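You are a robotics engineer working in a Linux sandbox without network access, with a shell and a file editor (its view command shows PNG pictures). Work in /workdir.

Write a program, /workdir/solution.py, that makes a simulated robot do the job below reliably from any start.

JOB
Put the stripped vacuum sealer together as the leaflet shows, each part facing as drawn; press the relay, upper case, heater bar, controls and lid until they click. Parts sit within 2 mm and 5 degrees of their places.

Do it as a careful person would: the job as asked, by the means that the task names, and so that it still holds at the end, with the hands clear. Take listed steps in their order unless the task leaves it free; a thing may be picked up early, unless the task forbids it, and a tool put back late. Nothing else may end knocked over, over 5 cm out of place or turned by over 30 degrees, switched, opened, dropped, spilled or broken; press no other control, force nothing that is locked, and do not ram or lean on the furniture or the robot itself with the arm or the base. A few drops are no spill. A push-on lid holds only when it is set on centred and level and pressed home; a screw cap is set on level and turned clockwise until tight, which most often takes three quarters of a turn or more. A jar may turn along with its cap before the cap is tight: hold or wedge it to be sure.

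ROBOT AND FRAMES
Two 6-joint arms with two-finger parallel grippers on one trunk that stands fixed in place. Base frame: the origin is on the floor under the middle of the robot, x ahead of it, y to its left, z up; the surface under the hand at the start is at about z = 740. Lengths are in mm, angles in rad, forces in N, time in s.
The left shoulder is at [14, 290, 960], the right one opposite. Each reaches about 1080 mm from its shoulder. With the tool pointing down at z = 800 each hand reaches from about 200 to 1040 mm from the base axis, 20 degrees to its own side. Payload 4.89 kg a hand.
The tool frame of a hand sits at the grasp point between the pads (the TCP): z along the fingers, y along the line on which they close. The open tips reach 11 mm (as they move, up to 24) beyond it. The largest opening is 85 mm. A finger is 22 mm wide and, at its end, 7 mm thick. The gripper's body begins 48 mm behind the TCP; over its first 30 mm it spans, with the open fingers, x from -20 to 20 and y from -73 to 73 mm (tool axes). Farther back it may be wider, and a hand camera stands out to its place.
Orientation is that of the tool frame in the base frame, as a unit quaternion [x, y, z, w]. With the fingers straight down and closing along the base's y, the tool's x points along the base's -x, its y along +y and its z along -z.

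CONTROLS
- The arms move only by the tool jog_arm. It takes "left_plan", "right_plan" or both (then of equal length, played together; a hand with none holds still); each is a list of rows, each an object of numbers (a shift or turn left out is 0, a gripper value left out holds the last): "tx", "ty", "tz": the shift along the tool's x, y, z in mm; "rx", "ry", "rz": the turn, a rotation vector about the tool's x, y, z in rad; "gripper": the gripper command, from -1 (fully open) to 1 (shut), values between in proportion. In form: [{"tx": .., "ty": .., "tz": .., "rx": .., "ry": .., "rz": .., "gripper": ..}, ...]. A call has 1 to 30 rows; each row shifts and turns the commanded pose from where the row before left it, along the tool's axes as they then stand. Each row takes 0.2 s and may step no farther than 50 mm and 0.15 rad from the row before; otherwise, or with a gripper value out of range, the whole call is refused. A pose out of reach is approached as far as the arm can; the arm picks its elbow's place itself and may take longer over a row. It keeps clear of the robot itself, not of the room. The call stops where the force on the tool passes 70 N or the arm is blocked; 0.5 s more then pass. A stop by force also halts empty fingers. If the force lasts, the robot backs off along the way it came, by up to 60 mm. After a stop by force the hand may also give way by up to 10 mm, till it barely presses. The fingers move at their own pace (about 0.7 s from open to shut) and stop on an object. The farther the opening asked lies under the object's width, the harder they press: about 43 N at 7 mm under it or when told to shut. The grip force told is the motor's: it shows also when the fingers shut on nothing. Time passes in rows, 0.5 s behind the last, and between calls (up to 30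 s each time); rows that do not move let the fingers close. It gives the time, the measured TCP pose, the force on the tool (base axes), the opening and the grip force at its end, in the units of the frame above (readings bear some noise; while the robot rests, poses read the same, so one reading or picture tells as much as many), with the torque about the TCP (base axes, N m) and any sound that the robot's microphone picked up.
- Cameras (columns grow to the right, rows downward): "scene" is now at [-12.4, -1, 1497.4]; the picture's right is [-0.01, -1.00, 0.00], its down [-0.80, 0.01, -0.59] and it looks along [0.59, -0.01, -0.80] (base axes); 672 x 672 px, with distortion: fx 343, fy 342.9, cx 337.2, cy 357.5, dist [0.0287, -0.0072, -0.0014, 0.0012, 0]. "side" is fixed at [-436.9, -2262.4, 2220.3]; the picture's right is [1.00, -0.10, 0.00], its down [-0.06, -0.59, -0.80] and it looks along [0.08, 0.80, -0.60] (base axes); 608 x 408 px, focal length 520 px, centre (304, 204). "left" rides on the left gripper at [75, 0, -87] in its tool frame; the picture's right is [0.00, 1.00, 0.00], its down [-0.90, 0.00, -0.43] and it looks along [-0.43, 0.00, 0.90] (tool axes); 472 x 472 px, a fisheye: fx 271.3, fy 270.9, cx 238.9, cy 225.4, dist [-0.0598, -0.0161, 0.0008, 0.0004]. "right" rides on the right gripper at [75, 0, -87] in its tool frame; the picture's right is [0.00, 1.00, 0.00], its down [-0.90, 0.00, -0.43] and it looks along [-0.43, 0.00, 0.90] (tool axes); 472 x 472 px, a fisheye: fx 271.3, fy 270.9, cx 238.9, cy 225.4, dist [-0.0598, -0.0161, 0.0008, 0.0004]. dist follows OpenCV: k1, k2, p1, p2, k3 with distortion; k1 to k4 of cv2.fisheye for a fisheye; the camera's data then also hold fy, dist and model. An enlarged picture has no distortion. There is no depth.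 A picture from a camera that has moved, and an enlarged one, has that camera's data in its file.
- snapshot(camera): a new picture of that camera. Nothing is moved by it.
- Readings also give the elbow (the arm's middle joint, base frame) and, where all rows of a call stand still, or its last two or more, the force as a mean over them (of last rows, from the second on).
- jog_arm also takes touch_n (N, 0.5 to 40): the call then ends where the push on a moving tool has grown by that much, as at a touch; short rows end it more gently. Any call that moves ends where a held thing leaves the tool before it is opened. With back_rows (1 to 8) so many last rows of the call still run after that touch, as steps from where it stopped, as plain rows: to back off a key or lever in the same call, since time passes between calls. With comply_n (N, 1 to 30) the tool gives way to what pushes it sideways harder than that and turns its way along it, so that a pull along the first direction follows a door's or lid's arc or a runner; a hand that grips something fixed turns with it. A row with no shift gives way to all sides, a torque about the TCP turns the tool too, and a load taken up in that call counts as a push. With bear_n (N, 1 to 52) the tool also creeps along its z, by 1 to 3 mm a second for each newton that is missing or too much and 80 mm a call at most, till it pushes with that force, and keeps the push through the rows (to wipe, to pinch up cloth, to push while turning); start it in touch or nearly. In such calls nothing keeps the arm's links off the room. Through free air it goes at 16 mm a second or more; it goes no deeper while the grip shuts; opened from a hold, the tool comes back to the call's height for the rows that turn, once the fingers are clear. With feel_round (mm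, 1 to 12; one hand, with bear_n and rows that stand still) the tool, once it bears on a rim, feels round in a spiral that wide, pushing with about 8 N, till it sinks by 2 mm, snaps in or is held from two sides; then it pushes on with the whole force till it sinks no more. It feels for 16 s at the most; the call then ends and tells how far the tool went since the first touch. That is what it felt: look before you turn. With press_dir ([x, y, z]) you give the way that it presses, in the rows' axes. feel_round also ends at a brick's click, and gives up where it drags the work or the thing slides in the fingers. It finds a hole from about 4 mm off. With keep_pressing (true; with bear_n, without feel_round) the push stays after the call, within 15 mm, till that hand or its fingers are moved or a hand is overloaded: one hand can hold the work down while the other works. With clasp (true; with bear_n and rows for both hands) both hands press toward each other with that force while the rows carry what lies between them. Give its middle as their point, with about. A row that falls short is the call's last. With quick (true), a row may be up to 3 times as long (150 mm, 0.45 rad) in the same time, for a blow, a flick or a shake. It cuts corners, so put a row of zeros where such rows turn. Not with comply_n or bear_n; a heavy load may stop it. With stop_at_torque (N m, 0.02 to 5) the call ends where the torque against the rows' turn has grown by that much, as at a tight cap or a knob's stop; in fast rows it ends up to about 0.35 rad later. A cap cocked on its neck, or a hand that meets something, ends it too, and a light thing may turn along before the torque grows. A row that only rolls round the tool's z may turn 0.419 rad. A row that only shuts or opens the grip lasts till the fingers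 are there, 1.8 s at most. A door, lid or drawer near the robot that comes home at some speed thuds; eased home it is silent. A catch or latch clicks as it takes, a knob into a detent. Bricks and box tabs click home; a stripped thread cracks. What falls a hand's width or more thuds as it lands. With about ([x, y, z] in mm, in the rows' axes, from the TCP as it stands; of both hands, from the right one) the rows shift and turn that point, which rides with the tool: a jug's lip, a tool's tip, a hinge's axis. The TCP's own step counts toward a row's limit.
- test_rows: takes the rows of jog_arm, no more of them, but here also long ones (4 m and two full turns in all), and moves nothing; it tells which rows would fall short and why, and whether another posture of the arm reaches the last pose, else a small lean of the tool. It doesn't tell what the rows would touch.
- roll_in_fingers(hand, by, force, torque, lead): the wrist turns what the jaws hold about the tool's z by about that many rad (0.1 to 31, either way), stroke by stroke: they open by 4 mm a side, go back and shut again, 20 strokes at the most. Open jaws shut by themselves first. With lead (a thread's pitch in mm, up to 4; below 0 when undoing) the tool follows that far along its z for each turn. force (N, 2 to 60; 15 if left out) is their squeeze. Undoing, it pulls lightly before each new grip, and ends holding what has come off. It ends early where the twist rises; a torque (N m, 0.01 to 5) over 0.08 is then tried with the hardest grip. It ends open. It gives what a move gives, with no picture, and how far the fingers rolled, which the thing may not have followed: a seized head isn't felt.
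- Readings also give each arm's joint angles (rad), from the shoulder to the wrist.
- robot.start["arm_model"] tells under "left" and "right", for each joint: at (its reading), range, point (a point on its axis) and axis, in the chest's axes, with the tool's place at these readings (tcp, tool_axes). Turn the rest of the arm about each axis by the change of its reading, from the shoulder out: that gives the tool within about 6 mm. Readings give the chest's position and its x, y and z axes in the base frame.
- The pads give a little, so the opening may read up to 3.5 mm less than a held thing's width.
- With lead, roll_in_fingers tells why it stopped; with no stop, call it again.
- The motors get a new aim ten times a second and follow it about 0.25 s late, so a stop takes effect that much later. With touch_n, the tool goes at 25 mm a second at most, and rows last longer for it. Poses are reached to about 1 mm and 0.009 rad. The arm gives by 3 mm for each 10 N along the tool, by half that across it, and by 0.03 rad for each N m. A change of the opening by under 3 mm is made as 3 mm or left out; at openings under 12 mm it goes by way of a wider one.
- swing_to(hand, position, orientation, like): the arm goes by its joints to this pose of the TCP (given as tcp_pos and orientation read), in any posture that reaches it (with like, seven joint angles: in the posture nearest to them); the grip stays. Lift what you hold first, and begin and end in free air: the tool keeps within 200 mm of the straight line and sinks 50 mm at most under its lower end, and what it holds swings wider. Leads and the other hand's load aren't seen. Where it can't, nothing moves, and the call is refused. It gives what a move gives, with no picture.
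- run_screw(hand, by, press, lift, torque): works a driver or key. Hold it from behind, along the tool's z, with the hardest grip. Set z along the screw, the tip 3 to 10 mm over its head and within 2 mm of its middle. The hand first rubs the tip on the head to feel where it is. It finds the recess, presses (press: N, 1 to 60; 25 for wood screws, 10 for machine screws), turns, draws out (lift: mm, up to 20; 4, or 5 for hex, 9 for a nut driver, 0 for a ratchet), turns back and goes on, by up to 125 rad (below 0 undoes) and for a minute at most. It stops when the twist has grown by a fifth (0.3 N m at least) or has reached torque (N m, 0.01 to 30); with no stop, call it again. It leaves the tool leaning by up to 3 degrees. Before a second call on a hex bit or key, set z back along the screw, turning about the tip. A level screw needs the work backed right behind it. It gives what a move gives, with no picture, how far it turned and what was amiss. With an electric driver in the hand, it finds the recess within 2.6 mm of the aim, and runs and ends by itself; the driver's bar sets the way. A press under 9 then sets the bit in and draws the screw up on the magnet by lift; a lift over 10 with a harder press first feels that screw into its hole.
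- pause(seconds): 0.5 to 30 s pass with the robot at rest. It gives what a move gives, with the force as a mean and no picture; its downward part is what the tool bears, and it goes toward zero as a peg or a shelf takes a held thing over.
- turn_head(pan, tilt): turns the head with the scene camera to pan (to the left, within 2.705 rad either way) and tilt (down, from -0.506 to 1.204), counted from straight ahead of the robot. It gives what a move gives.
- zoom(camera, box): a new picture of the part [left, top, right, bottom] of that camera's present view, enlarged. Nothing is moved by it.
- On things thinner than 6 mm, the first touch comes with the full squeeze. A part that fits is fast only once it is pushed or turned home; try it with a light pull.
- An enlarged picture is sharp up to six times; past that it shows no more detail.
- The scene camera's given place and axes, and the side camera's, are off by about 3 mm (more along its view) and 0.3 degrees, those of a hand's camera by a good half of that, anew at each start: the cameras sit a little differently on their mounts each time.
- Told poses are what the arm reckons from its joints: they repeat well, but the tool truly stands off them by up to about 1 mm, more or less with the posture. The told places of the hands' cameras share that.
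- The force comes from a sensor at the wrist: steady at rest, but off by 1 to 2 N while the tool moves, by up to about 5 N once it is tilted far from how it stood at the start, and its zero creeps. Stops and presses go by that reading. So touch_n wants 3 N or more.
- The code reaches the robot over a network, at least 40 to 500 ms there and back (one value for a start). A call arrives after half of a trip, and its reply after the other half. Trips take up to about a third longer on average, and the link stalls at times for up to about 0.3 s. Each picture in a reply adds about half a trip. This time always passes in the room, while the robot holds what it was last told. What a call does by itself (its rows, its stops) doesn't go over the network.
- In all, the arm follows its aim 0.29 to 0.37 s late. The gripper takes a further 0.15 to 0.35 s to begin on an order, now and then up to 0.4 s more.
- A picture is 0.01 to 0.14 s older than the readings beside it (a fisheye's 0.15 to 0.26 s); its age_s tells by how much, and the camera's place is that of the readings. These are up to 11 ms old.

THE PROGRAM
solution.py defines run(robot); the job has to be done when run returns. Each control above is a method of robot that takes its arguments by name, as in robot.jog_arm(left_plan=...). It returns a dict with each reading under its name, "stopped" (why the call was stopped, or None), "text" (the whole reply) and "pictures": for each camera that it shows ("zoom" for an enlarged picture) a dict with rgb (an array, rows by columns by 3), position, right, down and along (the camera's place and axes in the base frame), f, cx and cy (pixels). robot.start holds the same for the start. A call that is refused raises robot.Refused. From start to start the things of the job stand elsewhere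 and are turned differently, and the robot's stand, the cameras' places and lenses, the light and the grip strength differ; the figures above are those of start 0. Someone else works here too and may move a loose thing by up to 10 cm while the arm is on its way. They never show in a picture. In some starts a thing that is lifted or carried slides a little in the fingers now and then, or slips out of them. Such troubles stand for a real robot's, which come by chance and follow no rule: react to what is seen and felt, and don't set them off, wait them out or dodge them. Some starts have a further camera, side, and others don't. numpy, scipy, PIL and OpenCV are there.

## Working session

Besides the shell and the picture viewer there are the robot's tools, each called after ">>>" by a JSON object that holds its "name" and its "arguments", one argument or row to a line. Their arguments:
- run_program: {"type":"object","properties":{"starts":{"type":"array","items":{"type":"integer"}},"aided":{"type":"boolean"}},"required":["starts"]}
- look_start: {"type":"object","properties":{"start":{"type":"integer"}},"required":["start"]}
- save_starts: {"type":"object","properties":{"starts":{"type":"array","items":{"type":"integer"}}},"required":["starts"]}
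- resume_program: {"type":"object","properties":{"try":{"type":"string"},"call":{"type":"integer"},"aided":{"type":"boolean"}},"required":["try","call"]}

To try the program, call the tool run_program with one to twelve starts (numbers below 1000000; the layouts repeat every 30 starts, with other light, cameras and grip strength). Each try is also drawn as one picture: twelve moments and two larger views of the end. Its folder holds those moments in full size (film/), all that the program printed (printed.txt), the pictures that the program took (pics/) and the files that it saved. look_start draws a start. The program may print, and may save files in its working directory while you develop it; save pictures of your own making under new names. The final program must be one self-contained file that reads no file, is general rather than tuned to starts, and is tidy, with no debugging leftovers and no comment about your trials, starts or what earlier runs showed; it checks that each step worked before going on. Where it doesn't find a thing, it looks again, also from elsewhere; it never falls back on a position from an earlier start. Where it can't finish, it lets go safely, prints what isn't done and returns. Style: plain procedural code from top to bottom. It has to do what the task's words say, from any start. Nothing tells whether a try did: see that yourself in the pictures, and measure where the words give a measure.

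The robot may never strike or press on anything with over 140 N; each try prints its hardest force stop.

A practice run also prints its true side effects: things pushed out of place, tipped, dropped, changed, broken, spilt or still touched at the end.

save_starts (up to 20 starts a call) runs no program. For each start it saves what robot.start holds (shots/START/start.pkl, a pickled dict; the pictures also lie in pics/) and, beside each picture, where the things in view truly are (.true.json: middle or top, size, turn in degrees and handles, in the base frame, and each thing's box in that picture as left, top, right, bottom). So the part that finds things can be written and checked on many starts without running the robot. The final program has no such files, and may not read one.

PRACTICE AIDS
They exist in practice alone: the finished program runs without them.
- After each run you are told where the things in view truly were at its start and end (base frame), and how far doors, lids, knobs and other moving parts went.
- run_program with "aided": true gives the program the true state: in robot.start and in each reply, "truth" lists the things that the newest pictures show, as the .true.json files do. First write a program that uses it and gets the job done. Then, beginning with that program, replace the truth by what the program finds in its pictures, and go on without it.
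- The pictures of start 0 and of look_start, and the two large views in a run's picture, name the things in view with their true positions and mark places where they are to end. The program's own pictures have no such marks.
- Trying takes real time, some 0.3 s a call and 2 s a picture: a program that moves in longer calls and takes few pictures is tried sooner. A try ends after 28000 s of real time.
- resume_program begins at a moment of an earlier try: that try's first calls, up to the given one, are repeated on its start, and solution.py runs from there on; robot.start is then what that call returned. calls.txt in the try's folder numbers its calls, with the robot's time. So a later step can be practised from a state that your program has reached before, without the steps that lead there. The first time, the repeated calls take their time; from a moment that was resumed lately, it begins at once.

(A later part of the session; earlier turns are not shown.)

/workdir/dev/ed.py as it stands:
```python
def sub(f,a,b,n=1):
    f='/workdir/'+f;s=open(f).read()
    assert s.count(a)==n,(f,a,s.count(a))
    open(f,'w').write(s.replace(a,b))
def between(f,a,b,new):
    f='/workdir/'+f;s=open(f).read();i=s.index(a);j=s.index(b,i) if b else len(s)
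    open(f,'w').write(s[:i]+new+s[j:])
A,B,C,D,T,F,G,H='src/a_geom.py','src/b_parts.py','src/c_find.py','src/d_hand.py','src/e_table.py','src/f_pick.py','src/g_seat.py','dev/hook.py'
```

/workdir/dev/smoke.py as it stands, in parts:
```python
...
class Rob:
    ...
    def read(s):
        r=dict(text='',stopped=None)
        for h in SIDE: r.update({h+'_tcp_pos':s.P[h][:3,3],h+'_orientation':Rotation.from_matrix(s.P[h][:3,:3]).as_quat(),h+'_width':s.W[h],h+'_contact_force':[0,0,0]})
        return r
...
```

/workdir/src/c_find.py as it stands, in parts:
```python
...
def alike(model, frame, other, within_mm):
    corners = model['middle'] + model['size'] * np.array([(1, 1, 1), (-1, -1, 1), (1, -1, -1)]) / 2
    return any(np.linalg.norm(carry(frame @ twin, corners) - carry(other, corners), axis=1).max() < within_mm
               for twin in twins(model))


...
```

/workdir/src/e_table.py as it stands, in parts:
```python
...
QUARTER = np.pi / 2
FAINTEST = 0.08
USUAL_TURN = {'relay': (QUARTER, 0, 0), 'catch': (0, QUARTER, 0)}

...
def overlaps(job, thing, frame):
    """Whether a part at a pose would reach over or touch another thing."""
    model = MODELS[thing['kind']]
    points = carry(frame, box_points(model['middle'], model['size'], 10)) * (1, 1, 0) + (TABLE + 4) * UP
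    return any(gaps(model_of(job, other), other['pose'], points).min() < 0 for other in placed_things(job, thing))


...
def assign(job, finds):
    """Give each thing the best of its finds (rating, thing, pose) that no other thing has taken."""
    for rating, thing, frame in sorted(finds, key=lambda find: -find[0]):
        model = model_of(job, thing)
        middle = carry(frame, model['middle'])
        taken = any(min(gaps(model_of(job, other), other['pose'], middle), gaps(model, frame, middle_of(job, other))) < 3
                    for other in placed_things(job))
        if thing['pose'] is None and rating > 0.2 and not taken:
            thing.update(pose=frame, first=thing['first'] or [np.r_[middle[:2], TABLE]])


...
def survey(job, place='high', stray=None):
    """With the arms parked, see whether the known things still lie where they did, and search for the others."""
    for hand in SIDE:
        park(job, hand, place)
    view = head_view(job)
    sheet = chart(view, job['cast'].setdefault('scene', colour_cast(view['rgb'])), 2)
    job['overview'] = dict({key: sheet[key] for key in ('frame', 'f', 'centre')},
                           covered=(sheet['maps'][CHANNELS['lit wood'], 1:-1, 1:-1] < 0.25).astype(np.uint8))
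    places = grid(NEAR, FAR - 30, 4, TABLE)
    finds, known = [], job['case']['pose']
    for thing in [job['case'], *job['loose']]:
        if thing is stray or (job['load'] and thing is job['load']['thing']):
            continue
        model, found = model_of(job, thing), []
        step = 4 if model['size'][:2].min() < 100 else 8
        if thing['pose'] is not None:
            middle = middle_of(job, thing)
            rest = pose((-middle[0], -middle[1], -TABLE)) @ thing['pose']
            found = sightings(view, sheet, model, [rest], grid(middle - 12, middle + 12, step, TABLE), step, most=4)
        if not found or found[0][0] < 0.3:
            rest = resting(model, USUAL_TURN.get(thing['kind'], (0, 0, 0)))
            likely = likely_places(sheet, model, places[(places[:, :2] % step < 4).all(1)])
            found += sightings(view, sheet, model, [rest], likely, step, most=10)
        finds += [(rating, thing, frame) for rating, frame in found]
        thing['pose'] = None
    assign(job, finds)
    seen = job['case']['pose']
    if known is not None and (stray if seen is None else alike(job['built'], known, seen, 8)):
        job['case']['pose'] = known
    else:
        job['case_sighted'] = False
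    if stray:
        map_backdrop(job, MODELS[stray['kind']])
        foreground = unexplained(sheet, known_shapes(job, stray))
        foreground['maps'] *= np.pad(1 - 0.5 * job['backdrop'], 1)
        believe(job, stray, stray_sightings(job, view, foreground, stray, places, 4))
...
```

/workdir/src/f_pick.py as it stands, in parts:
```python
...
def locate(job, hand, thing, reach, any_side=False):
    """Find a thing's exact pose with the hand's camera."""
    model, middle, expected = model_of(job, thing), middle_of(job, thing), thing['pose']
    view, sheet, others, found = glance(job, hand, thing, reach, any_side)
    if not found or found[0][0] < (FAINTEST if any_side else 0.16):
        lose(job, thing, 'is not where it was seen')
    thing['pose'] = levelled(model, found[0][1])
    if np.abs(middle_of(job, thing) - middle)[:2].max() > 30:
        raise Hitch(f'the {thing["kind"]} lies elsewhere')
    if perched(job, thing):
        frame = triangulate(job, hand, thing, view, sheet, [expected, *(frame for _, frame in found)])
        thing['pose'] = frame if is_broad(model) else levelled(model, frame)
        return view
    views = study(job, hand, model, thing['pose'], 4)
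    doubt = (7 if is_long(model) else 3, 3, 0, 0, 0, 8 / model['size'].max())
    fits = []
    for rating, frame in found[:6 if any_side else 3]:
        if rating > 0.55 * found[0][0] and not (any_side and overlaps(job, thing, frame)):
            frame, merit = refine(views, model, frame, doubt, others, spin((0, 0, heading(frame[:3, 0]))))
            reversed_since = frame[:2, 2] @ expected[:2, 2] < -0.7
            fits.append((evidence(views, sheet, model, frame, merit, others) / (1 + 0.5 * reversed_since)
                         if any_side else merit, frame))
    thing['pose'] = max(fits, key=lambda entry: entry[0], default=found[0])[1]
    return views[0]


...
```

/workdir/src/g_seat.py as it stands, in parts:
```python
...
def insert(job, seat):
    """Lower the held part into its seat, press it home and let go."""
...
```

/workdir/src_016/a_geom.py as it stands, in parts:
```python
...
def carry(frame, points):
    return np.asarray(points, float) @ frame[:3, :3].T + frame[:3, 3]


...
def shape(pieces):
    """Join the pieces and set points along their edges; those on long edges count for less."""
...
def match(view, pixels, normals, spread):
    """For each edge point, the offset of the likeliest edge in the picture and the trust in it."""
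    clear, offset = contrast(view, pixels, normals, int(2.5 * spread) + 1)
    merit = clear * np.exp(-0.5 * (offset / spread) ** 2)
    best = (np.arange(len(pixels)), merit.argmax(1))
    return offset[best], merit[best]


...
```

```bash
cd /workdir; grep -n "survey\|HITCH\|believe" runs/043_start27/log.txt | cut -c1-480 | head -8; sed -n 79,100p runs/043_start29/log.txt | cut -c1-200; echo ...; sed -n 748,790p runs/043_start29/log.txt | cut -c1-200; sed -n 578,592p runs/043_start29/log.txt | cut -c1-250
```

```text
7: survey () lower case [481. -39.]; valve [ 535. -331.]; pump [ 759. -255.]; transformer [ 671. -273.]; pipe [ 633. -367.]; filter [ 586. -253.]; relay [ 509. -255.]; board [ 823. -351.]; upper case [737. -62.]; tray [532. 341.]; heater [748. 414.]; gasket [572. 247.]; knob [ 313. -411.]; catch [ 456. -214.]; catch [ 418. -389.]; blue key [ 404. -228.]; orange key [ 526. -388.]; green key [ 601. -294.]; display [ 582. -453.]; lid [664. 158.]
80: HITCH the pump is not in its seat
85:  believe None
86: survey ('high',) lower case [489. -39.]; pump None; transformer [ 680. -274.]; pipe [ 641. -367.]; filter [ 595. -253.]; relay [ 517. -255.]; board [ 832. -352.]; upper case [743. -63.]; tray [541. 341.]; heater [751. 413.]; gasket [581. 246.]; knob [ 321. -411.]; catch [ 464. -215.]; catch [ 426. -390.]; blue key [ 412. -228.]; orange key [ 534. -389.]; green key [ 610. -295.]; display [ 590. -454.]; lid [672. 157.]
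90:  believe None
93:  believe [560.9 -43.4 758.2 | -0.0 -0.0 24.1]
94: survey ('aside',) lower case [489. -39.]; pump [561. -43.]; transformer [ 680. -274.]; pipe [ 641. -368.]; filter [ 595. -253.]; relay [ 517. -256.]; board [ 832. -352.]; upper case [746. -63.]; tray [541. 340.]; heater [754. 416.]; gasket [581. 246.]; knob [852. 151.]; catch [ 464. -215.]; catch [ 427. -390.]; blue key [ 412. -228.]; orange key [ 534. -389.]; green key [ 610. -295.]; display [ 590. -454.]; lid [672. 157.]
370:  HITCH? all in place True
== transformer (call 75, 348 s real)
  plan 4.9 left 46 60 seat
   #77 t167 l n8  -> [417.9 -60.8 842.9] y-25.4 t-0.1 F[0.3, 0.8, -0.2] w70.7/0 
     sightings v18 ['0.40', '0.18', '0.12']
     best v19 locate transformer m0.63 d[0.1 -0.0 -0.0 | 0.0 0.0 0.3]
  located transformer [347.2 -29.6 740.0 | -0.0 0.0 -115.6] [347.23 -29.6  759.  ]
  plan 4.9 left 46 60 seat
   #81 t172 l n6  -> [347.5 -29.3 821. ] y-25.4 t-0.1 F[0.4, 0.2, -0.1] w60.8/0 
   #82 t175 l n12 {'touch_n': 8} -> [347.7 -29.5 782.3] y-25.4 t-0.1 F[-0.5, 0.1, 0.5] w60.8/0 
   #83 t177 l n1  -> [347.7 -29.5 782.4] y-25.4 t-0.2 F[-0.6, -0.1, 0.9] w45.9/34 
     best v20 close_on transformer m0.52 d[0.1 -0.1 0.0 | 0.0 -0.0 -0.4]
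  held [0.5 -0.1 42.4 | 179.8 0.0 -89.6] vs plan [0.3 -0.1 0.8 | 0.0 0.2 0.4]
   #86 t180 l n13  -> [396.7  -5.5 835.7] y-44.3 t-0.3 F[-0.7, -0.3, 0.1] w36.9/0 stopped in row 5 (left hand): the held thing left the tool; the commanded pose is now the measured one
 HITCH the left hand was stopped on its way
   #87 t182 l n2  -> [396.7  -5.7 889.6] y-44.3 t-0.5 F[-0.3, 0.1, -0.2] w36.9/0 
   #89 t187 l n15  -> [ 470.1  329.8 1220.3] y-0.2 t-0.0 F[-0.2, -0.6, -0.3] w70.7/0 
   #91 t191 r n13  -> [ 468.3 -330.4 1220.5] y0.1 t-0.1 F[-0.1, -0.3, -0.3] w70.7/0 
     sightings v21 ['0.47', '0.46', '0.25', '0.20', '0.17', '0.17'] [357.5 -33.9 740.0 | 0.0 -0.0 55.1] []
  believe [357.5 -33.9 740.0 | -0.0 0.0 55.1]
 survey ('high',) lower case [430. 102.]; transformer [357. -34.]; pipe [ 385. -143.]; filter [ 398. -321.]; relay [492. -30.]; board [ 871. -164.]; upper case [700. 140.]; tray [469. 558.]; heater [7
  plan 4.9 left 46 60 seat
   #101 t227 r n13  -> [ 421.6 -660.1 1029.8] y0.1 t-0.1 F[0.1, -0.8, -0.3] w70.7/0 
...
== display (call 596, 976 s real)
  plan 4.5 right 44 58 seat
   #598 t1287 r n16  -> [ 829.6 -258.1  820.4] y-20.8 t-0.4 F[-0.4, 0.1, 1.0] w70.1/0 
   #599 t1289 r n3  -> [ 832.1 -255.3  818.3] y-20.8 t-0.4 F[-0.3, -0.8, 0.3] w70.1/0 
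     sightings v149 ['0.67', '0.19', '0.13']
     best v150 locate display m0.86 d[0.0 0.0 -0.0 | 0.0 -0.0 0.0]
  located display [753.4 -229.8 740.0 | -0.0 -0.0 69.2] [ 753.37 -229.79  747.05]
  plan 4.5 right 44 58 seat
   #603 t1293 r n6  -> [ 753.4 -229.3  809.5] y-21.3 t-0.5 F[-0.2, -0.9, -0.2] w58.0/0 
   #604 t1297 r n12 {'touch_n': 8} -> [ 753.2 -229.4  769.7] y-21.3 t-0.5 F[-0.3, -0.2, 1.0] w58.0/0 
   #605 t1298 r n1  -> [ 753.2 -229.4  769.8] y-21.3 t-0.5 F[-0.1, 0.1, 1.7] w44.0/34 
     best v151 close_on display m0.47 d[-0.4 0.2 -0.0 | -0.0 -0.0 0.2]
  held [0.4 0.1 29.8 | -179.5 0.0 89.8] vs plan [0.1 0.1 -0.1 | -0.0 0.5 -0.2]
   #608 t1303 r n19  -> [547.5 -27.6 855.7] y54.3 t-0.9 F[0.1, -0.5, 0.8] w34.1/0 stopped in row 13 (right hand): the held thing left the tool; the commanded pose is now the measured one
 HITCH the right hand was stopped on its way
   #609 t1304 r n1  -> [547.4 -27.5 889.3] y54.3 t-0.9 F[-1.1, -0.8, 0.6] w34.1/0 
   #611 t1308 l n13  -> [ 468.4  330.  1219.6] y-0.3 t-0.1 F[0.6, 0.5, -0.4] w70.7/0 
   #613 t1313 r n14  -> [ 470.1 -330.1 1220. ] y0.3 t-0.2 F[-0.3, -0.6, 0.2] w70.1/0 
     sightings v152 ['0.50', '0.37', '0.30', '0.27', '0.22', '0.21'] [622.7 -97.6 754.1 | -180.0 -0.0 132.2] []
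  believe [622.7 -97.6 754.1 | -180.0 -0.0 132.2]
 survey ('high',) lower case [430. 101.]; display [623. -98.]; lid [619. 340.]
  plan 2.3 right 20.0 34.0 turn
   #623 t1343 l n13  -> [ 421.8  660.7 1030.4] y-0.3 t0.0 F[0.6, -0.4, 0.5] w70.7/0 
   #625 t1349 r n24  -> [571.8 -42.1 818.3] y132.1 t-0.0 F[-0.8, -0.5, 0.7] w70.1/0 
     sightings v153 ['0.41', '0.30', '0.29', '0.25', '0.25', '0.22'] [617.5 -99.3 754.1 | 180.0 0.0 -48.2] []
     best v154 locate display m0.57 d[-0.6 0.6 -0.0 | -0.0 -0.0 0.8]
     best v154 locate display m0.47 d[-0.6 -0.6 0.0 | 0.0 -0.0 -1.0]
     best v154 locate display m0.60 d[0.8 0.6 -0.0 | -0.0 0.0 -0.1]
     best v154 locate display m0.33 d[2.0 2.1 -0.0 | -0.0 0.0 -6.6]
     best v154 locate display m0.26 d[1.4 2.0 0.0 | 0.0 -0.0 -6.3]
     best v154 locate display m0.48 d[-0.9 0.1 0.0 | 0.0 -0.0 -0.8]
  located display [616.9 -98.8 754.1 | -180.0 -0.0 -47.5] [616.93 -98.75 747.05]
  plan 0.6 right 20.0 34.0 turn
   #629 t1360 r n30  -> [ 627.2 -109.8  810.7] y-47.4 t54.4 F[-0.4, -0.7, 0.5] w34.1/0 
   #630 t1364 r n14 {'touch_n': 8} -> [ 626.4 -109.4  763.7] y-47.4 t54.4 F[-0.1, -0.9, 0.7] w34.1/0 
   #631 t1366 r n1  -> [ 626.4 -109.4  763.7] y-47.4 t54.4 F[0.0, -0.7, 0.5] w20.1/34 
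     best v155 close_on display m0.51 d[0.2 -0.1 0.0 | 0.0 0.0 -0.1]
  held [0.4 0.0 17.0 | 0.1 54.4 -179.8] vs plan [-0.1 0.0 -0.8 | -0.1 0.1 0.1]
   #634 t1372 r n19  -> [ 553.  -178.8  824.6] y12.8 t-35.7 F[-0.3, -0.6, 1.2] w20.1/34 
   #635 t1374 r n7 {'touch_n': 8} -> [ 554.  -178.8  806.3] y12.8 t-35.7 F[-0.4, 0.0, 1.5] w20.1/34 
   #637 t1383 r n43 {'touch_n': 4} -> [ 553.5 -178.8  776.4] y12.7 t-35.7 F[-0.6, 0.4, 2.5] w20.1/33 TOUCH 4 (
   #638 t1385 r n1  -> [ 553.4 -178.8  776.4] y12.7 t-35.7 F[-0.8, 0.6, 1.5] w33.5/0 
   #639 t1386 r n2  -> [ 553.6 -178.7  820.7] y12.7 t-35.7 F[-0.8, -0.1, 1.5] w34.1/0 
   #468 t1025 r n2  -> [ 795.3 -139.6  889.9] y-89.2 t-0.1 F[-0.3, -0.5, -0.6] w70.1/0 
   #470 t1029 l n13  -> [ 467.8  328.5 1219.3] y-0.3 t0.2 F[0.1, 0.6, -0.1] w70.1/0 
   #472 t1034 r n19  -> [ 467.8 -328.9 1218.1] y-0.2 t-0.5 F[-0.1, 0.4, 0.2] w70.1/0 
   #473 t1036 r n3  -> [ 470.  -329.8 1220.1] y-0.2 t-0.3 F[-1.0, -0.1, -0.4] w70.1/0 
     sightings v116 ['0.65', '0.59', '0.59', '0.45', '0.37', '0.34'] [801.8 -132.6 746.0 | 142.4 90.0 0.0] []
  believe [801.8 -132.6 746.0 | 142.4 90.0 0.0]
 survey ('high',) lower case [430. 100.]; catch [ 795. -138.]; blue key [725. -30.]; orange key [434. -78.]; green key [ 613. -223.]; display [ 761. -229.]; lid [619. 340.]
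  plan 18.2 left 24.0 38.0 turn
   #483 t1057 r n13  -> [ 419.3 -660.  1029. ] y-0.2 t-0.3 F[-0.3, -0.4, 0.0] w70.1/0 
   #485 t1065 l n29  -> [ 717.  -148.3  809.9] y-172.7 t-0.1 F[0.5, 0.0, 0.7] w70.1/0 
   #486 t1066 l n3  -> [ 720.3 -149.2  811.4] y-172.7 t-0.1 F[0.3, 0.0, -0.1] w70.1/0 
     sightings v117 ['0.65', '0.62', '0.53', '0.42', '0.33', '0.29'] [793.4 -133.6 746.0 | 141.0 90.0 0.0] []
     best v118 locate catch m0.66 d[0.2 0.2 0.0 | 0.0 -0.0 -0.2]
     best v118 locate catch m0.47 d[-0.1 -0.0 0.0 | 0.0 -0.0 0.7]
     best v118 locate catch m0.65 d[-0.1 0.1 0.0 | 0.0 -0.0 -1.5]
```

```bash
cd /workdir/dev; cat > /tmp/e1.py <<'EOF'
from ed import *
sub(T,"""        finds += [(rating, thing, frame) for rating, frame in found]
        thing['pose'] = None
""","""        if thing['pose'] is not None:
            found = [(rating / (1 + np.linalg.norm(carry(frame, model['middle']) - middle) / 250), frame)
                     for rating, frame in found] + [(PLAUSIBLE, thing['pose'])]
        finds += [(rating, thing, frame) for rating, frame in found]
        thing['pose'] = None
""")
sub(T,"rating > 0.2 and not taken","rating >= PLAUSIBLE and not taken")
sub(T,"FAINTEST = 0.08\n","PLAUSIBLE, FAINTEST = 0.2, 0.08\n")
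sub(T,'''see whether the known things still lie where they did, and search for the others."""''','''see whether the known things still lie where they did, and search for the others.
    A known thing that shows nowhere near is taken to be hidden by an arm."""''')
sub(T,"(stray if seen is None else alike(job['built'], known, seen, 8))","(seen is None or alike(job['built'], known, seen, 8))")
sub(F,"""    if not found or found[0][0] < (FAINTEST if any_side else 0.16):
""","""    least = max(0.16 * 0.8 ** (job['searches'] * any_side), FAINTEST)
    if not found or found[0][0] < (FAINTEST if any_side and overlaps(job, thing, found[0][1]) else least):
""")
EOF
python3 -c "import sys;sys.path.insert(0,'.');exec(open('/tmp/e1.py').read())"; cd ..; grep -n "searches" src/*.py; cat dev/dropbuild.sh; ls dev; sed -n 47,48p runs/043_start27/log.txt | cut -c1-100; grep -n "^== " runs/043_start27/log.txt | head -3
```

```text
src/e_table.py:259:    good = rating > max(0.3 * 0.8 ** job['searches'], FAINTEST)
src/f_pick.py:222:    least = max(0.16 * 0.8 ** (job['searches'] * any_side), FAINTEST)
src/f_pick.py:375:    job.update(searches=0, grips=0)
src/g_seat.py:207:    while thing['pose'] is None and job['case']['pose'] is not None and job['searches'] < 2 * len(spots):
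src/g_seat.py:208:        number, by_hand = divmod(job['searches'], 2)
src/g_seat.py:209:        job['searches'] += 1
src/g_seat.py:244:    job.update(shunned=[], refuted=[], searches=0, grips=0, detour=40)
#!/bin/bash
# dropbuild.sh 'SEED=1;TIMES=1;...'  (append the drop harness to solution.py)
cd /workdir; sed -i "s/print(f'{hitch}; trying again')/pass/" solution.py
(echo "DROP_KINDS=[s['kind'] for s in SEATS];SEED=1;TIMES=1;LOWER=0.1;FROM=0.15"; echo "$1"; cat dev/drop.py) >> solution.py
python3 -m py_compile solution.py && python3 -c "
import os; os.chdir('/tmp'); exec(open('/workdir/solution.py').read()); print('ok')"
a1.py
a2.py
a3.py
a4.py
b1.py
b2.py
b3.py
ba.py
build.sh
c1.py
c2.py
c3.py
c4.py
d1.py
d2.py
d3.py
d4.py
d5.py
d6.py
drop.py
dropbuild.sh
e1.py
e2.py
e3.py
e4.py
e5.py
e6.py
ed.py
f1.py
f2.py
f3.py
f4.py
hook.py
lib.py
m1.py
m10.py
m11.py
m12.py
m2.py
m3.pkl
m3.py
m4.py
m5.py
m6.py
m7.py
m8.py
m9.py
mont.py
p1.py
q.py
r1.py
rect.py
res.py
s.py
sd.sh
smoke.py
sq.sh
t1.py
tuck.sh
upto.py
v.py
w.py
w2.py
w3.py
w4.py
w5.py
x1.py
x2.py
xlib.py
== pump (call 49, 308 s real)
  plan 1.2 right 27.6 41.6 seat
8:== valve (call 20, 276 s real)
47:== pump (call 49, 308 s real)
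161:== transformer (call 144, 562 s real)
```

```bash
cd /workdir; cat dev/drop*.py 2>/dev/null | head -80; sed -n 60,84p runs/043_start27/log.txt | cut -c1-200
```

```text
# dev only: let each part fall once during its real carry, to exercise the recovery
_bo = bring_over; _dropped = {}; _jog0 = jog; _arm = {}
def jog(job, hand, rows, **o):
    if not _arm.get('on') or len(rows) < 5:
        return _jog0(job, hand, rows, **o)
    if _arm['skip']:
        _arm['skip'] -= 1
        return _jog0(job, hand, rows, **o)
    _arm['on'] = False
    k = int(_arm['u'] * (len(rows) - 3))
    rows = [dict(r) for r in rows[:k + 3]]
    rows[k].update(finger_row(job['load']['span'] + 9))
    _jog0(job, hand, rows, **o)
    _log(' HITCH DROP %s at %s' % ('case' if gaps(job['built'], job['case']['pose'], here(job, hand)[:3, 3] * (1, 1, 0) + 750 * UP) < 0 else 'table', here(job, hand)[:3, 3].round()))
    _jog0(job, hand, [dict(tz=-35)] * 2); grip(job, hand, 0)
    raise Hitch('dropped')
def bring_over(job, seat):
    n = len(job['done'])
    if _dropped.get(n, 0) < TIMES and seat['kind'] in DROP_KINDS:
        _dropped[n] = _dropped.get(n, 0) + 1
        rng = np.random.default_rng(n + 100 * SEED + 1000 * _dropped[n] + int(job['case']['pose'][0, 3]))
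        _arm.update(on=True, skip=int(rng.random() < LOWER), u=rng.uniform(FROM, 1))
    try:
        return _bo(job, seat)
    finally:
        _arm['on'] = False
  held [-20.6 0.6 41.2 | -180.0 0.1 0.9] vs plan [1.3 0.9 0.4 | 0.0 0.1 0.9]
   #60 t102 r n14  -> [492.6 -83.6 845. ] y32.7 t-0.1 F[0.5, 0.2, -1.1] w28.0/35 
     best v16 refit_case built m0.66 d[0.5 0.2 0.0 | 0.0 0.0 -0.2]
   #62 t106 r n18 {'touch_n': 6} -> [492.8 -84.2 798.5] y32.6 t0.0 F[0.0, 0.4, -0.5] w28.0/35 
     best v17 refit_load pump m0.24 d[-0.3 0.1 0.2 | 0.0 -0.0 0.1]
     best v17 refit_load pump m0.25 d[-0.4 0.0 1.8 | 1.6 -2.6 0.1]
     best v17 refit_load pump m0.27 d[-2.4 -1.3 5.6 | 1.9 -3.1 -0.0]
     best v17 refit_case built m0.64 d[-0.2 -0.3 0.0 | -0.0 -0.0 0.0]
   #64 t108 r n1  -> [493.  -84.2 799. ] y32.0 t-0.6 F[0.2, 0.4, -1.2] w28.0/34 
   #65 t108 r n1  -> [492.9 -84.  797.7] y32.5 t0.1 F[0.0, 0.6, -1.2] w28.0/35 
      to go 10.5 off [-0.2  -0.49]
   #66 t112 r n23 {'touch_n': 10} -> [492.1 -83.8 787. ] y32.9 t-0.1 F[0.1, 0.6, 1.1] w28.0/35 TOUCH 14 
      to go -0.1 off [ 0.23 -1.17]
   #67 t114 r n1  -> [493.2 -83.9 787. ] y32.4 t-0.1 F[0.3, 0.6, -0.1] w36.0/0 
   #68 t115 r n1  -> [493.  -84.  811.3] y32.4 t-0.1 F[0.3, 0.6, -0.3] w36.0/0 
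   #69 t116 r n1  -> [492.7 -84.  811.6] y32.4 t-0.1 F[0.2, 0.4, -0.4] w0.0/28 
   #70 t118 r n4  -> [484.1 -88.6 816.1] y32.4 t-0.0 F[-0.1, 0.9, -0.1] w0.0/28 
   #71 t122 r n20 {'touch_n': 8} -> [484.5 -88.5 795.9] y32.4 t-0.0 F[0.1, 0.4, -0.2] w0.0/28 
   #72 t123 r n1  -> [484.3 -88.6 825.7] y32.4 t-0.1 F[0.4, 0.1, -0.4] w0.0/28 
  proud -9.1
 HITCH the pump is not in its seat
   #73 t125 r n2  -> [484.6 -88.5 889.5] y32.4 t-0.1 F[0.4, 0.5, -0.3] w0.0/28 
   #75 t128 l n13  -> [ 468.8  329.7 1220.2] y-0.0 t0.0 F[0.4, 0.1, 0.1] w70.3/0 
   #77 t133 r n14  -> [ 470.8 -329.6 1220.3] y0.1 t0.2 F[-0.1, 0.3, -0.4] w70.7/0 
     sightings v18 ['0.29', '0.29', '0.24', '0.23', '0.22', '0.21'] [542.1 -54.9 753.8 | -1.1 10.1 -151.4] []
```

```bash
cd /workdir; sed -n 47,60p runs/043_start27/log.txt | cut -c1-200; python3 dev/v.py 043_start27 14r,15,16,17 4 0.8 2>&1 | tail -3; cat dev/v.py | head -40
```

```text
== pump (call 49, 308 s real)
  plan 1.2 right 27.6 41.6 seat
   #51 t89 r n18  -> [ 796.2 -327.4  847.3] y-68.2 t-0.1 F[-0.2, 0.3, 0.1] w70.7/0 
     sightings v13 ['0.53', '0.45', '0.32']
     best v14 locate pump m0.70 d[-0.1 0.0 -0.0 | 0.0 -0.0 -0.2]
     best v14 locate pump m0.70 d[0.8 1.3 -0.0 | 0.0 -0.0 2.9]
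     best v14 locate pump m0.59 d[-1.9 -2.4 0.0 | -0.0 -0.0 -6.0]
  located pump [764.8 -258.1 740.0 | -0.0 -0.0 141.1] [ 764.83 -258.1   757.5 ]
  plan 1.2 right 27.6 41.6 seat
   #55 t93 r n8  -> [ 746.8 -243.8  820.8] y-38.6 t-0.1 F[0.4, 0.0, 0.5] w41.6/0 
   #56 t96 r n13 {'touch_n': 8} -> [ 748.  -245.2  780.9] y-38.6 t-0.1 F[0.2, 0.4, -0.2] w41.6/0 
   #57 t98 r n1  -> [ 748.  -245.2  781.1] y-38.6 t-0.1 F[0.5, 0.5, 0.3] w28.0/34 
     best v15 close_on pump m0.23 d[-0.0 0.8 0.0 | -0.0 -0.0 -0.9]
  held [-20.6 0.6 41.2 | -180.0 0.1 0.9] vs plan [1.3 0.9 0.4 | 0.0 0.1 0.9]
from lib import *
import sys
def load(run):
    d=glob.glob(f'/workdir/runs/{run}*')[0]
    return pickle.load(open(d+'/log.pkl','rb'))
def built(n):
    j=dict(done=SEATS[:n]);build(j);return j['built']
def view_of(e):
    rgb=cv2.imdecode(e['jpg'],1)
    return dict(make_view(dict(rgb=rgb,f=e['f'],cx=e['centre'][0]+.5,cy=e['centre'][1]+.5),e['frame']))
def show(e,over=True,s=1,gam=0.7):
    v=view_of(e);last={}
    for nm,f0,f1,m,who in e['fits']:
        if nm not in last or who!=last[nm][2] or m>last[nm][1]: last[nm]=(f1,m,who)
    items=[(built(e['done']) if nm=='built' else hand_model(e['width']) if nm=='hand' else MODELS[nm],f) for nm,(f,m,w) in last.items()]
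    if 'things' in e: items=[(built(e['done']) if k=='lower case' else MODELS[k],f) for k,f in e['things']]
    im=draw(v,[],s=s,gam=gam)
    if over:
        for i,it in enumerate(items):
            oth=([(hand_model(e['width']),e['tool'])] if 'tool' in e else [])+[o for j,o in enumerate(items) if j!=i and 'tool' in e]
            draw(v,[it],oth,s=s,im=im)
    return im
if __name__=='__main__':
    V=load(sys.argv[1])['views']
    if len(sys.argv)==2: print(' '.join('%d:%s'%(e['id'],e['tag']) for e in V))
    else:
        ids=sys.argv[2].split(',');s=float(sys.argv[4]) if len(sys.argv)>4 else 1
        mont([show(V[int(i.rstrip('r'))],not i.endswith('r'),s) for i in ids],int(sys.argv[3]),'/workdir/pics/m.png',1,['%s %s'%(i,V[int(i.rstrip('r'))]['tag']) for i in ids])
```

View /workdir/pics/m.png

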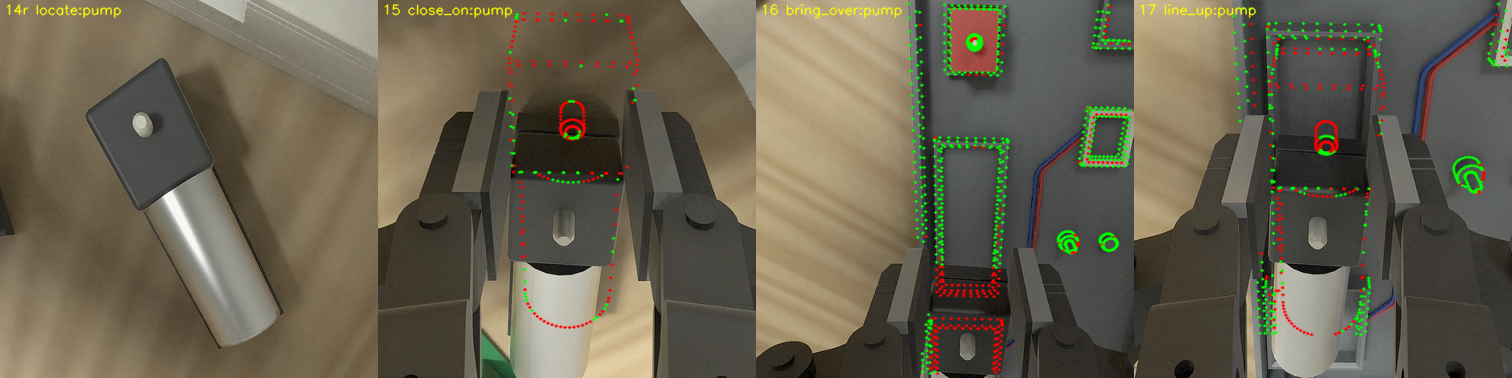

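```bash
cd /workdir; python3 - <<'EOF'
import glob,re,collections
M=collections.defaultdict(list)
for d in sorted(glob.glob('runs/0[34]*')):
    try: L=open(d+'/log.txt').read().split('\n')
    except: continue
    pur=None
    for i,l in enumerate(L):
        if l.startswith('  plan'): pur=l.split()[-1]
        m=re.match(r'\s+best (v\d+) close_on (.*) m([\d.]+)',l)
        if m: M[m[2]].append((float(m[3]),d[5:],m[1],pur))
for k,v in M.items():
    v.sort(); print(k,len(v),'med %.2f'%v[len(v)//2][0],' '.join('%.2f(%s %s %s)'%(a,b.replace('_start',':'),c,p[0]) for a,b,c,p in v[:5]))
M=collections.defaultdict(list)
for d in sorted(glob.glob('runs/0[34]*')):
    try: L=open(d+'/log.txt').read().split('\n')
    except: continue
    cur={}
    for i,l in enumerate(L):
        m=re.match(r'\s+best (v\d+) refit_load (.*) m([\d.]+)',l)
        if m: cur[(m[1],m[2])]=max(cur.get((m[1],m[2]),0),float(m[3]))
    for (v,k),m in cur.items(): M[k].append((m,d[5:],v))
print()
for k,v in M.items():
    v.sort(); print(k,len(v),'med %.2f'%v[len(v)//2][0],' '.join('%.2f(%s %s)'%(a,b.replace('_start',':'),c) for a,b,c in v[:4]))
EOF
```

```text
tray 36 med 0.72 0.66(036:13 v16 s) 0.67(042:24 v3 s) 0.68(035:14 v62 s) 0.68(039:18 v67 s) 0.68(040:22 v66 s)
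knob 41 med 0.54 0.36(034:4 v22 t) 0.44(031:2 v42 t) 0.46(034:4 v19 f) 0.46(037:12 v100 s) 0.46(038:18 v113 s)
catch 138 med 0.63 0.46(035:15 v106 t) 0.46(035:15 v114 t) 0.49(035:12 v114 t) 0.51(031:2 v65 t) 0.52(034:4 v49 t)
blue key 33 med 0.74 0.62(034:4 v94 t) 0.62(039:17 v121 s) 0.63(043:25 v129 s) 0.64(034:4 v78 s) 0.65(039:18 v116 s)
orange key 32 med 0.74 0.56(038:16 v113 s) 0.58(040:21 v116 s) 0.63(039:17 v128 s) 0.65(035:12 v127 s) 0.65(038:19 v116 s)
green key 32 med 0.74 0.00(035:12 v132 s) 0.00(037:12 v135 s) 0.53(043:26 v128 s) 0.54(039:18 v129 s) 0.63(040:22 v140 s)
display 58 med 0.53 0.39(034:4 v152 f) 0.40(031:2 v148 f) 0.40(031:2 v151 f) 0.40(031:2 v172 t) 0.40(031:2 v178 t)
heater 29 med 0.91 0.81(040:24 v78 s) 0.84(035:15 v83 s) 0.84(042:24 v11 s) 0.85(037:12 v80 f) 0.85(040:23 v68 s)
gasket 30 med 0.73 0.68(043:25 v83 s) 0.69(035:15 v91 s) 0.70(036:13 v32 s) 0.70(038:18 v104 s) 0.70(038:18 v89 f)
lid 30 med 0.81 0.72(040:22 v155 f) 0.73(041:22 v74 f) 0.73(043:29 v178 s) 0.75(040:24 v145 s) 0.75(042:24 v73 s)
valve 25 med 0.59 0.24(038:17 v16 f) 0.42(043:28 v10 f) 0.44(040:22 v10 f) 0.50(040:20 v10 s) 0.55(035:13 v10 s)
pump 34 med 0.61 0.23(043:27 v15 s) 0.39(043:26 v15 f) 0.50(037:12 v18 t) 0.51(037:12 v15 f) 0.52(035:15 v19 s)
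transformer 26 med 0.58 0.46(043:29 v24 s) 0.52(039:17 v23 s) 0.52(043:29 v20 s) 0.53(035:15 v24 s) 0.53(043:25 v26 s)
pipe 23 med 0.68 0.58(035:15 v29 s) 0.59(043:28 v28 s) 0.61(035:13 v25 s) 0.63(043:26 v28 s) 0.64(035:14 v25 s)
filter 22 med 0.60 0.53(038:16 v33 s) 0.54(035:12 v43 s) 0.54(035:13 v30 s) 0.56(038:18 v33 s) 0.56(040:20 v32 s)
relay 53 med 0.71 0.44(035:15 v40 t) 0.50(035:13 v37 f) 0.51(039:18 v37 f) 0.53(038:18 v40 f) 0.56(043:29 v47 s)
board 26 med 0.72 0.58(040:20 v47 f) 0.64(035:15 v48 s) 0.67(043:28 v51 s) 0.68(035:13 v48 s) 0.68(043:25 v52 s)
upper case 26 med 0.75 0.65(035:15 v57 s) 0.65(035:15 v67 s) 0.68(039:18 v59 s) 0.69(038:18 v60 s) 0.70(036:13 v3 f)

knob 30 med 0.63 0.55(035:12 v100) 0.57(036:13 v46) 0.58(034:4 v30) 0.59(043:25 v101)
catch 52 med 0.70 0.55(039:17 v108) 0.56(043:25 v118) 0.58(035:15 v119) 0.58(038:16 v104)
blue key 31 med 0.80 0.69(038:18 v138) 0.74(039:18 v119) 0.74(040:20 v119) 0.75(039:18 v118)
orange key 32 med 0.81 0.68(038:16 v115) 0.69(043:28 v120) 0.70(043:25 v136) 0.75(040:20 v126)
green key 31 med 0.79 0.69(043:28 v126) 0.71(040:20 v133) 0.71(043:29 v148) 0.73(042:24 v59)
tray 29 med 0.76 0.66(040:21 v60) 0.70(039:17 v73) 0.73(035:15 v78) 0.74(035:12 v76)
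heater 26 med 0.92 0.88(035:10 v73) 0.88(035:11 v73) 0.88(040:20 v75) 0.89(043:25 v78)
gasket 27 med 0.77 0.74(035:14 v91) 0.74(040:24 v89) 0.75(043:25 v86) 0.75(043:29 v88)
display 38 med 0.68 0.58(035:14 v137) 0.59(035:15 v143) 0.63(035:14 v136) 0.63(038:18 v157)
valve 21 med 0.64 0.59(035:14 v12) 0.61(038:18 v12) 0.61(043:28 v15) 0.62(035:15 v12)
pump 23 med 0.68 0.27(043:27 v17) 0.62(040:20 v17) 0.64(040:21 v17) 0.65(035:15 v21)
transformer 24 med 0.62 0.54(043:29 v26) 0.54(043:29 v27) 0.57(043:25 v28) 0.58(035:13 v22)
pipe 23 med 0.72 0.67(035:14 v27) 0.69(040:20 v27) 0.69(043:25 v33) 0.70(039:18 v27)
filter 22 med 0.67 0.57(038:16 v35) 0.61(035:12 v45) 0.63(037:12 v39) 0.63(040:20 v34)
relay 22 med 0.79 0.65(035:12 v53) 0.69(039:18 v45) 0.72(038:19 v43) 0.74(043:27 v58)
board 22 med 0.81 0.73(035:14 v45) 0.76(038:18 v53) 0.76(038:19 v48) 0.76(040:20 v52)
upper case 22 med 0.80 0.75(039:18 v62) 0.75(040:22 v61) 0.76(038:18 v63) 0.76(040:21 v52)
lid 24 med 0.80 0.65(043:25 v156) 0.68(035:14 v147) 0.70(040:20 v146) 0.75(036:13 v98)
```

```bash
cd /workdir; grep -B8 -A22 "best v132 close_on" runs/035_start12/log.txt | cut -c1-190; python3 dev/v.py 035_start12 131,132,132r,134 4 0.7; cp pics/m.png pics/m1.png;  python3 dev/v.py 038_start17 15,16,16r 4 0.7; python3 -c "
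import cv2,numpy as np
a,b=cv2.imread('pics/m1.png'),cv2.imread('pics/m.png');w=max(a.shape[1],b.shape[1])
cv2.imwrite('pics/m.png',np.vstack([np.pad(x,((0,0),(0,w-x.shape[1]),(0,0))) for x in (a,b)]))"
```

```text
   #567 t1261 l n3  -> [ 661.5 -107.3  813.3] y-93.5 t-0.4 F[0.4, 0.4, -0.9] w70.1/0 
     sightings v130 ['0.61', '0.29', '0.19']
     best v131 locate green key m0.89 d[-0.1 -0.7 0.0 | -0.0 0.0 0.3]
  located green key [666.3 -33.2 740.0 | 0.0 -0.0 -3.3] [666.29 -33.17 747.  ]
  plan 4.6 left 20 34 seat
   #571 t1265 l n7  -> [666.7 -32.8 811. ] y-93.5 t-0.7 F[-0.1, -0.1, 0.5] w33.9/0 
   #572 t1269 l n12 {'touch_n': 8} -> [666.5 -33.8 772.2] y-93.5 t-0.7 F[0.1, 0.0, -0.6] w33.9/0 
   #573 t1271 l n1  -> [666.5 -33.8 772.2] y-93.5 t-0.7 F[0.2, -0.1, -0.3] w20.0/32 
     best v132 close_on green key m0.00 d[0.0 0.0 0.0 | 0.0 0.0 0.0]
  held [1.0 -0.0 32.2 | 179.3 0.0 -90.0] vs plan [0.6 -0.0 0.1 | -0.0 0.7 -0.0]
   #576 t1276 l n17  -> [669.6 100.3 858.2] y-0.7 t-1.0 F[0.2, -0.9, -1.1] w20.0/33 
     best v133 refit_case built m0.79 d[0.1 -0.8 0.0 | -0.0 -0.0 -0.4]
   #578 t1281 l n9 {'touch_n': 6} -> [668.5  96.5 839.4] y-0.7 t-1.0 F[-0.1, -0.1, 0.1] w20.0/33 
     best v134 refit_load green key m0.61 d[0.4 0.3 -0.1 | -0.1 -0.1 -0.0]
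     best v134 refit_load green key m0.75 d[0.2 0.4 0.2 | -0.1 1.9 -0.0]
     best v134 refit_load green key m0.79 d[1.3 0.2 -1.2 | -0.1 1.9 -0.0]
     best v134 refit_case built m0.75 d[0.3 -0.3 -0.0 | 0.0 0.0 0.1]
   #580 t1283 l n1  -> [667.2  97.6 839.5] y-0.7 t-2.5 F[0.2, 0.3, -0.5] w20.0/33 
      to go 10.5 off [-0.37 -0.81]
   #581 t1287 l n23 {'touch_n': 10} -> [667.2  98.1 829.7] y-0.7 t-2.4 F[1.0, 0.4, 0.6] w20.0/33 heard: snap | TOUCH 16 
      to go 0.7 off [-0.87 -0.87]
   #582 t1290 l n1  -> [668.1  97.9 829.4] y-0.7 t-2.5 F[0.5, 0.2, -0.5] w28.0/0 
   #583 t1291 l n1  -> [667.3  98.  853.9] y-0.7 t-2.5 F[0.1, 0.5, -1.3] w28.0/0 
== display (call 583, 921 s real)
  plan 4.3 left 44 58 seat
   #585 t1295 l n11  -> [ 505.8 -157.9  820.6] y-41.5 t-0.7 F[0.2, 0.5, 0.4] w70.4/0 
     sightings v135 ['0.64', '0.39']
     best v136 locate display m0.90 d[0.0 0.0 -0.0 | 0.0 -0.0 -0.0]
     best v136 locate display m0.90 d[-0.2 0.2 -0.0 | 0.0 -0.0 1.3]
  located display [448.7 -111.1 740.0 | -0.0 0.0 -131.6] [ 448.72 -111.07  747.05]
  plan 4.4 left 44 58 seat
```

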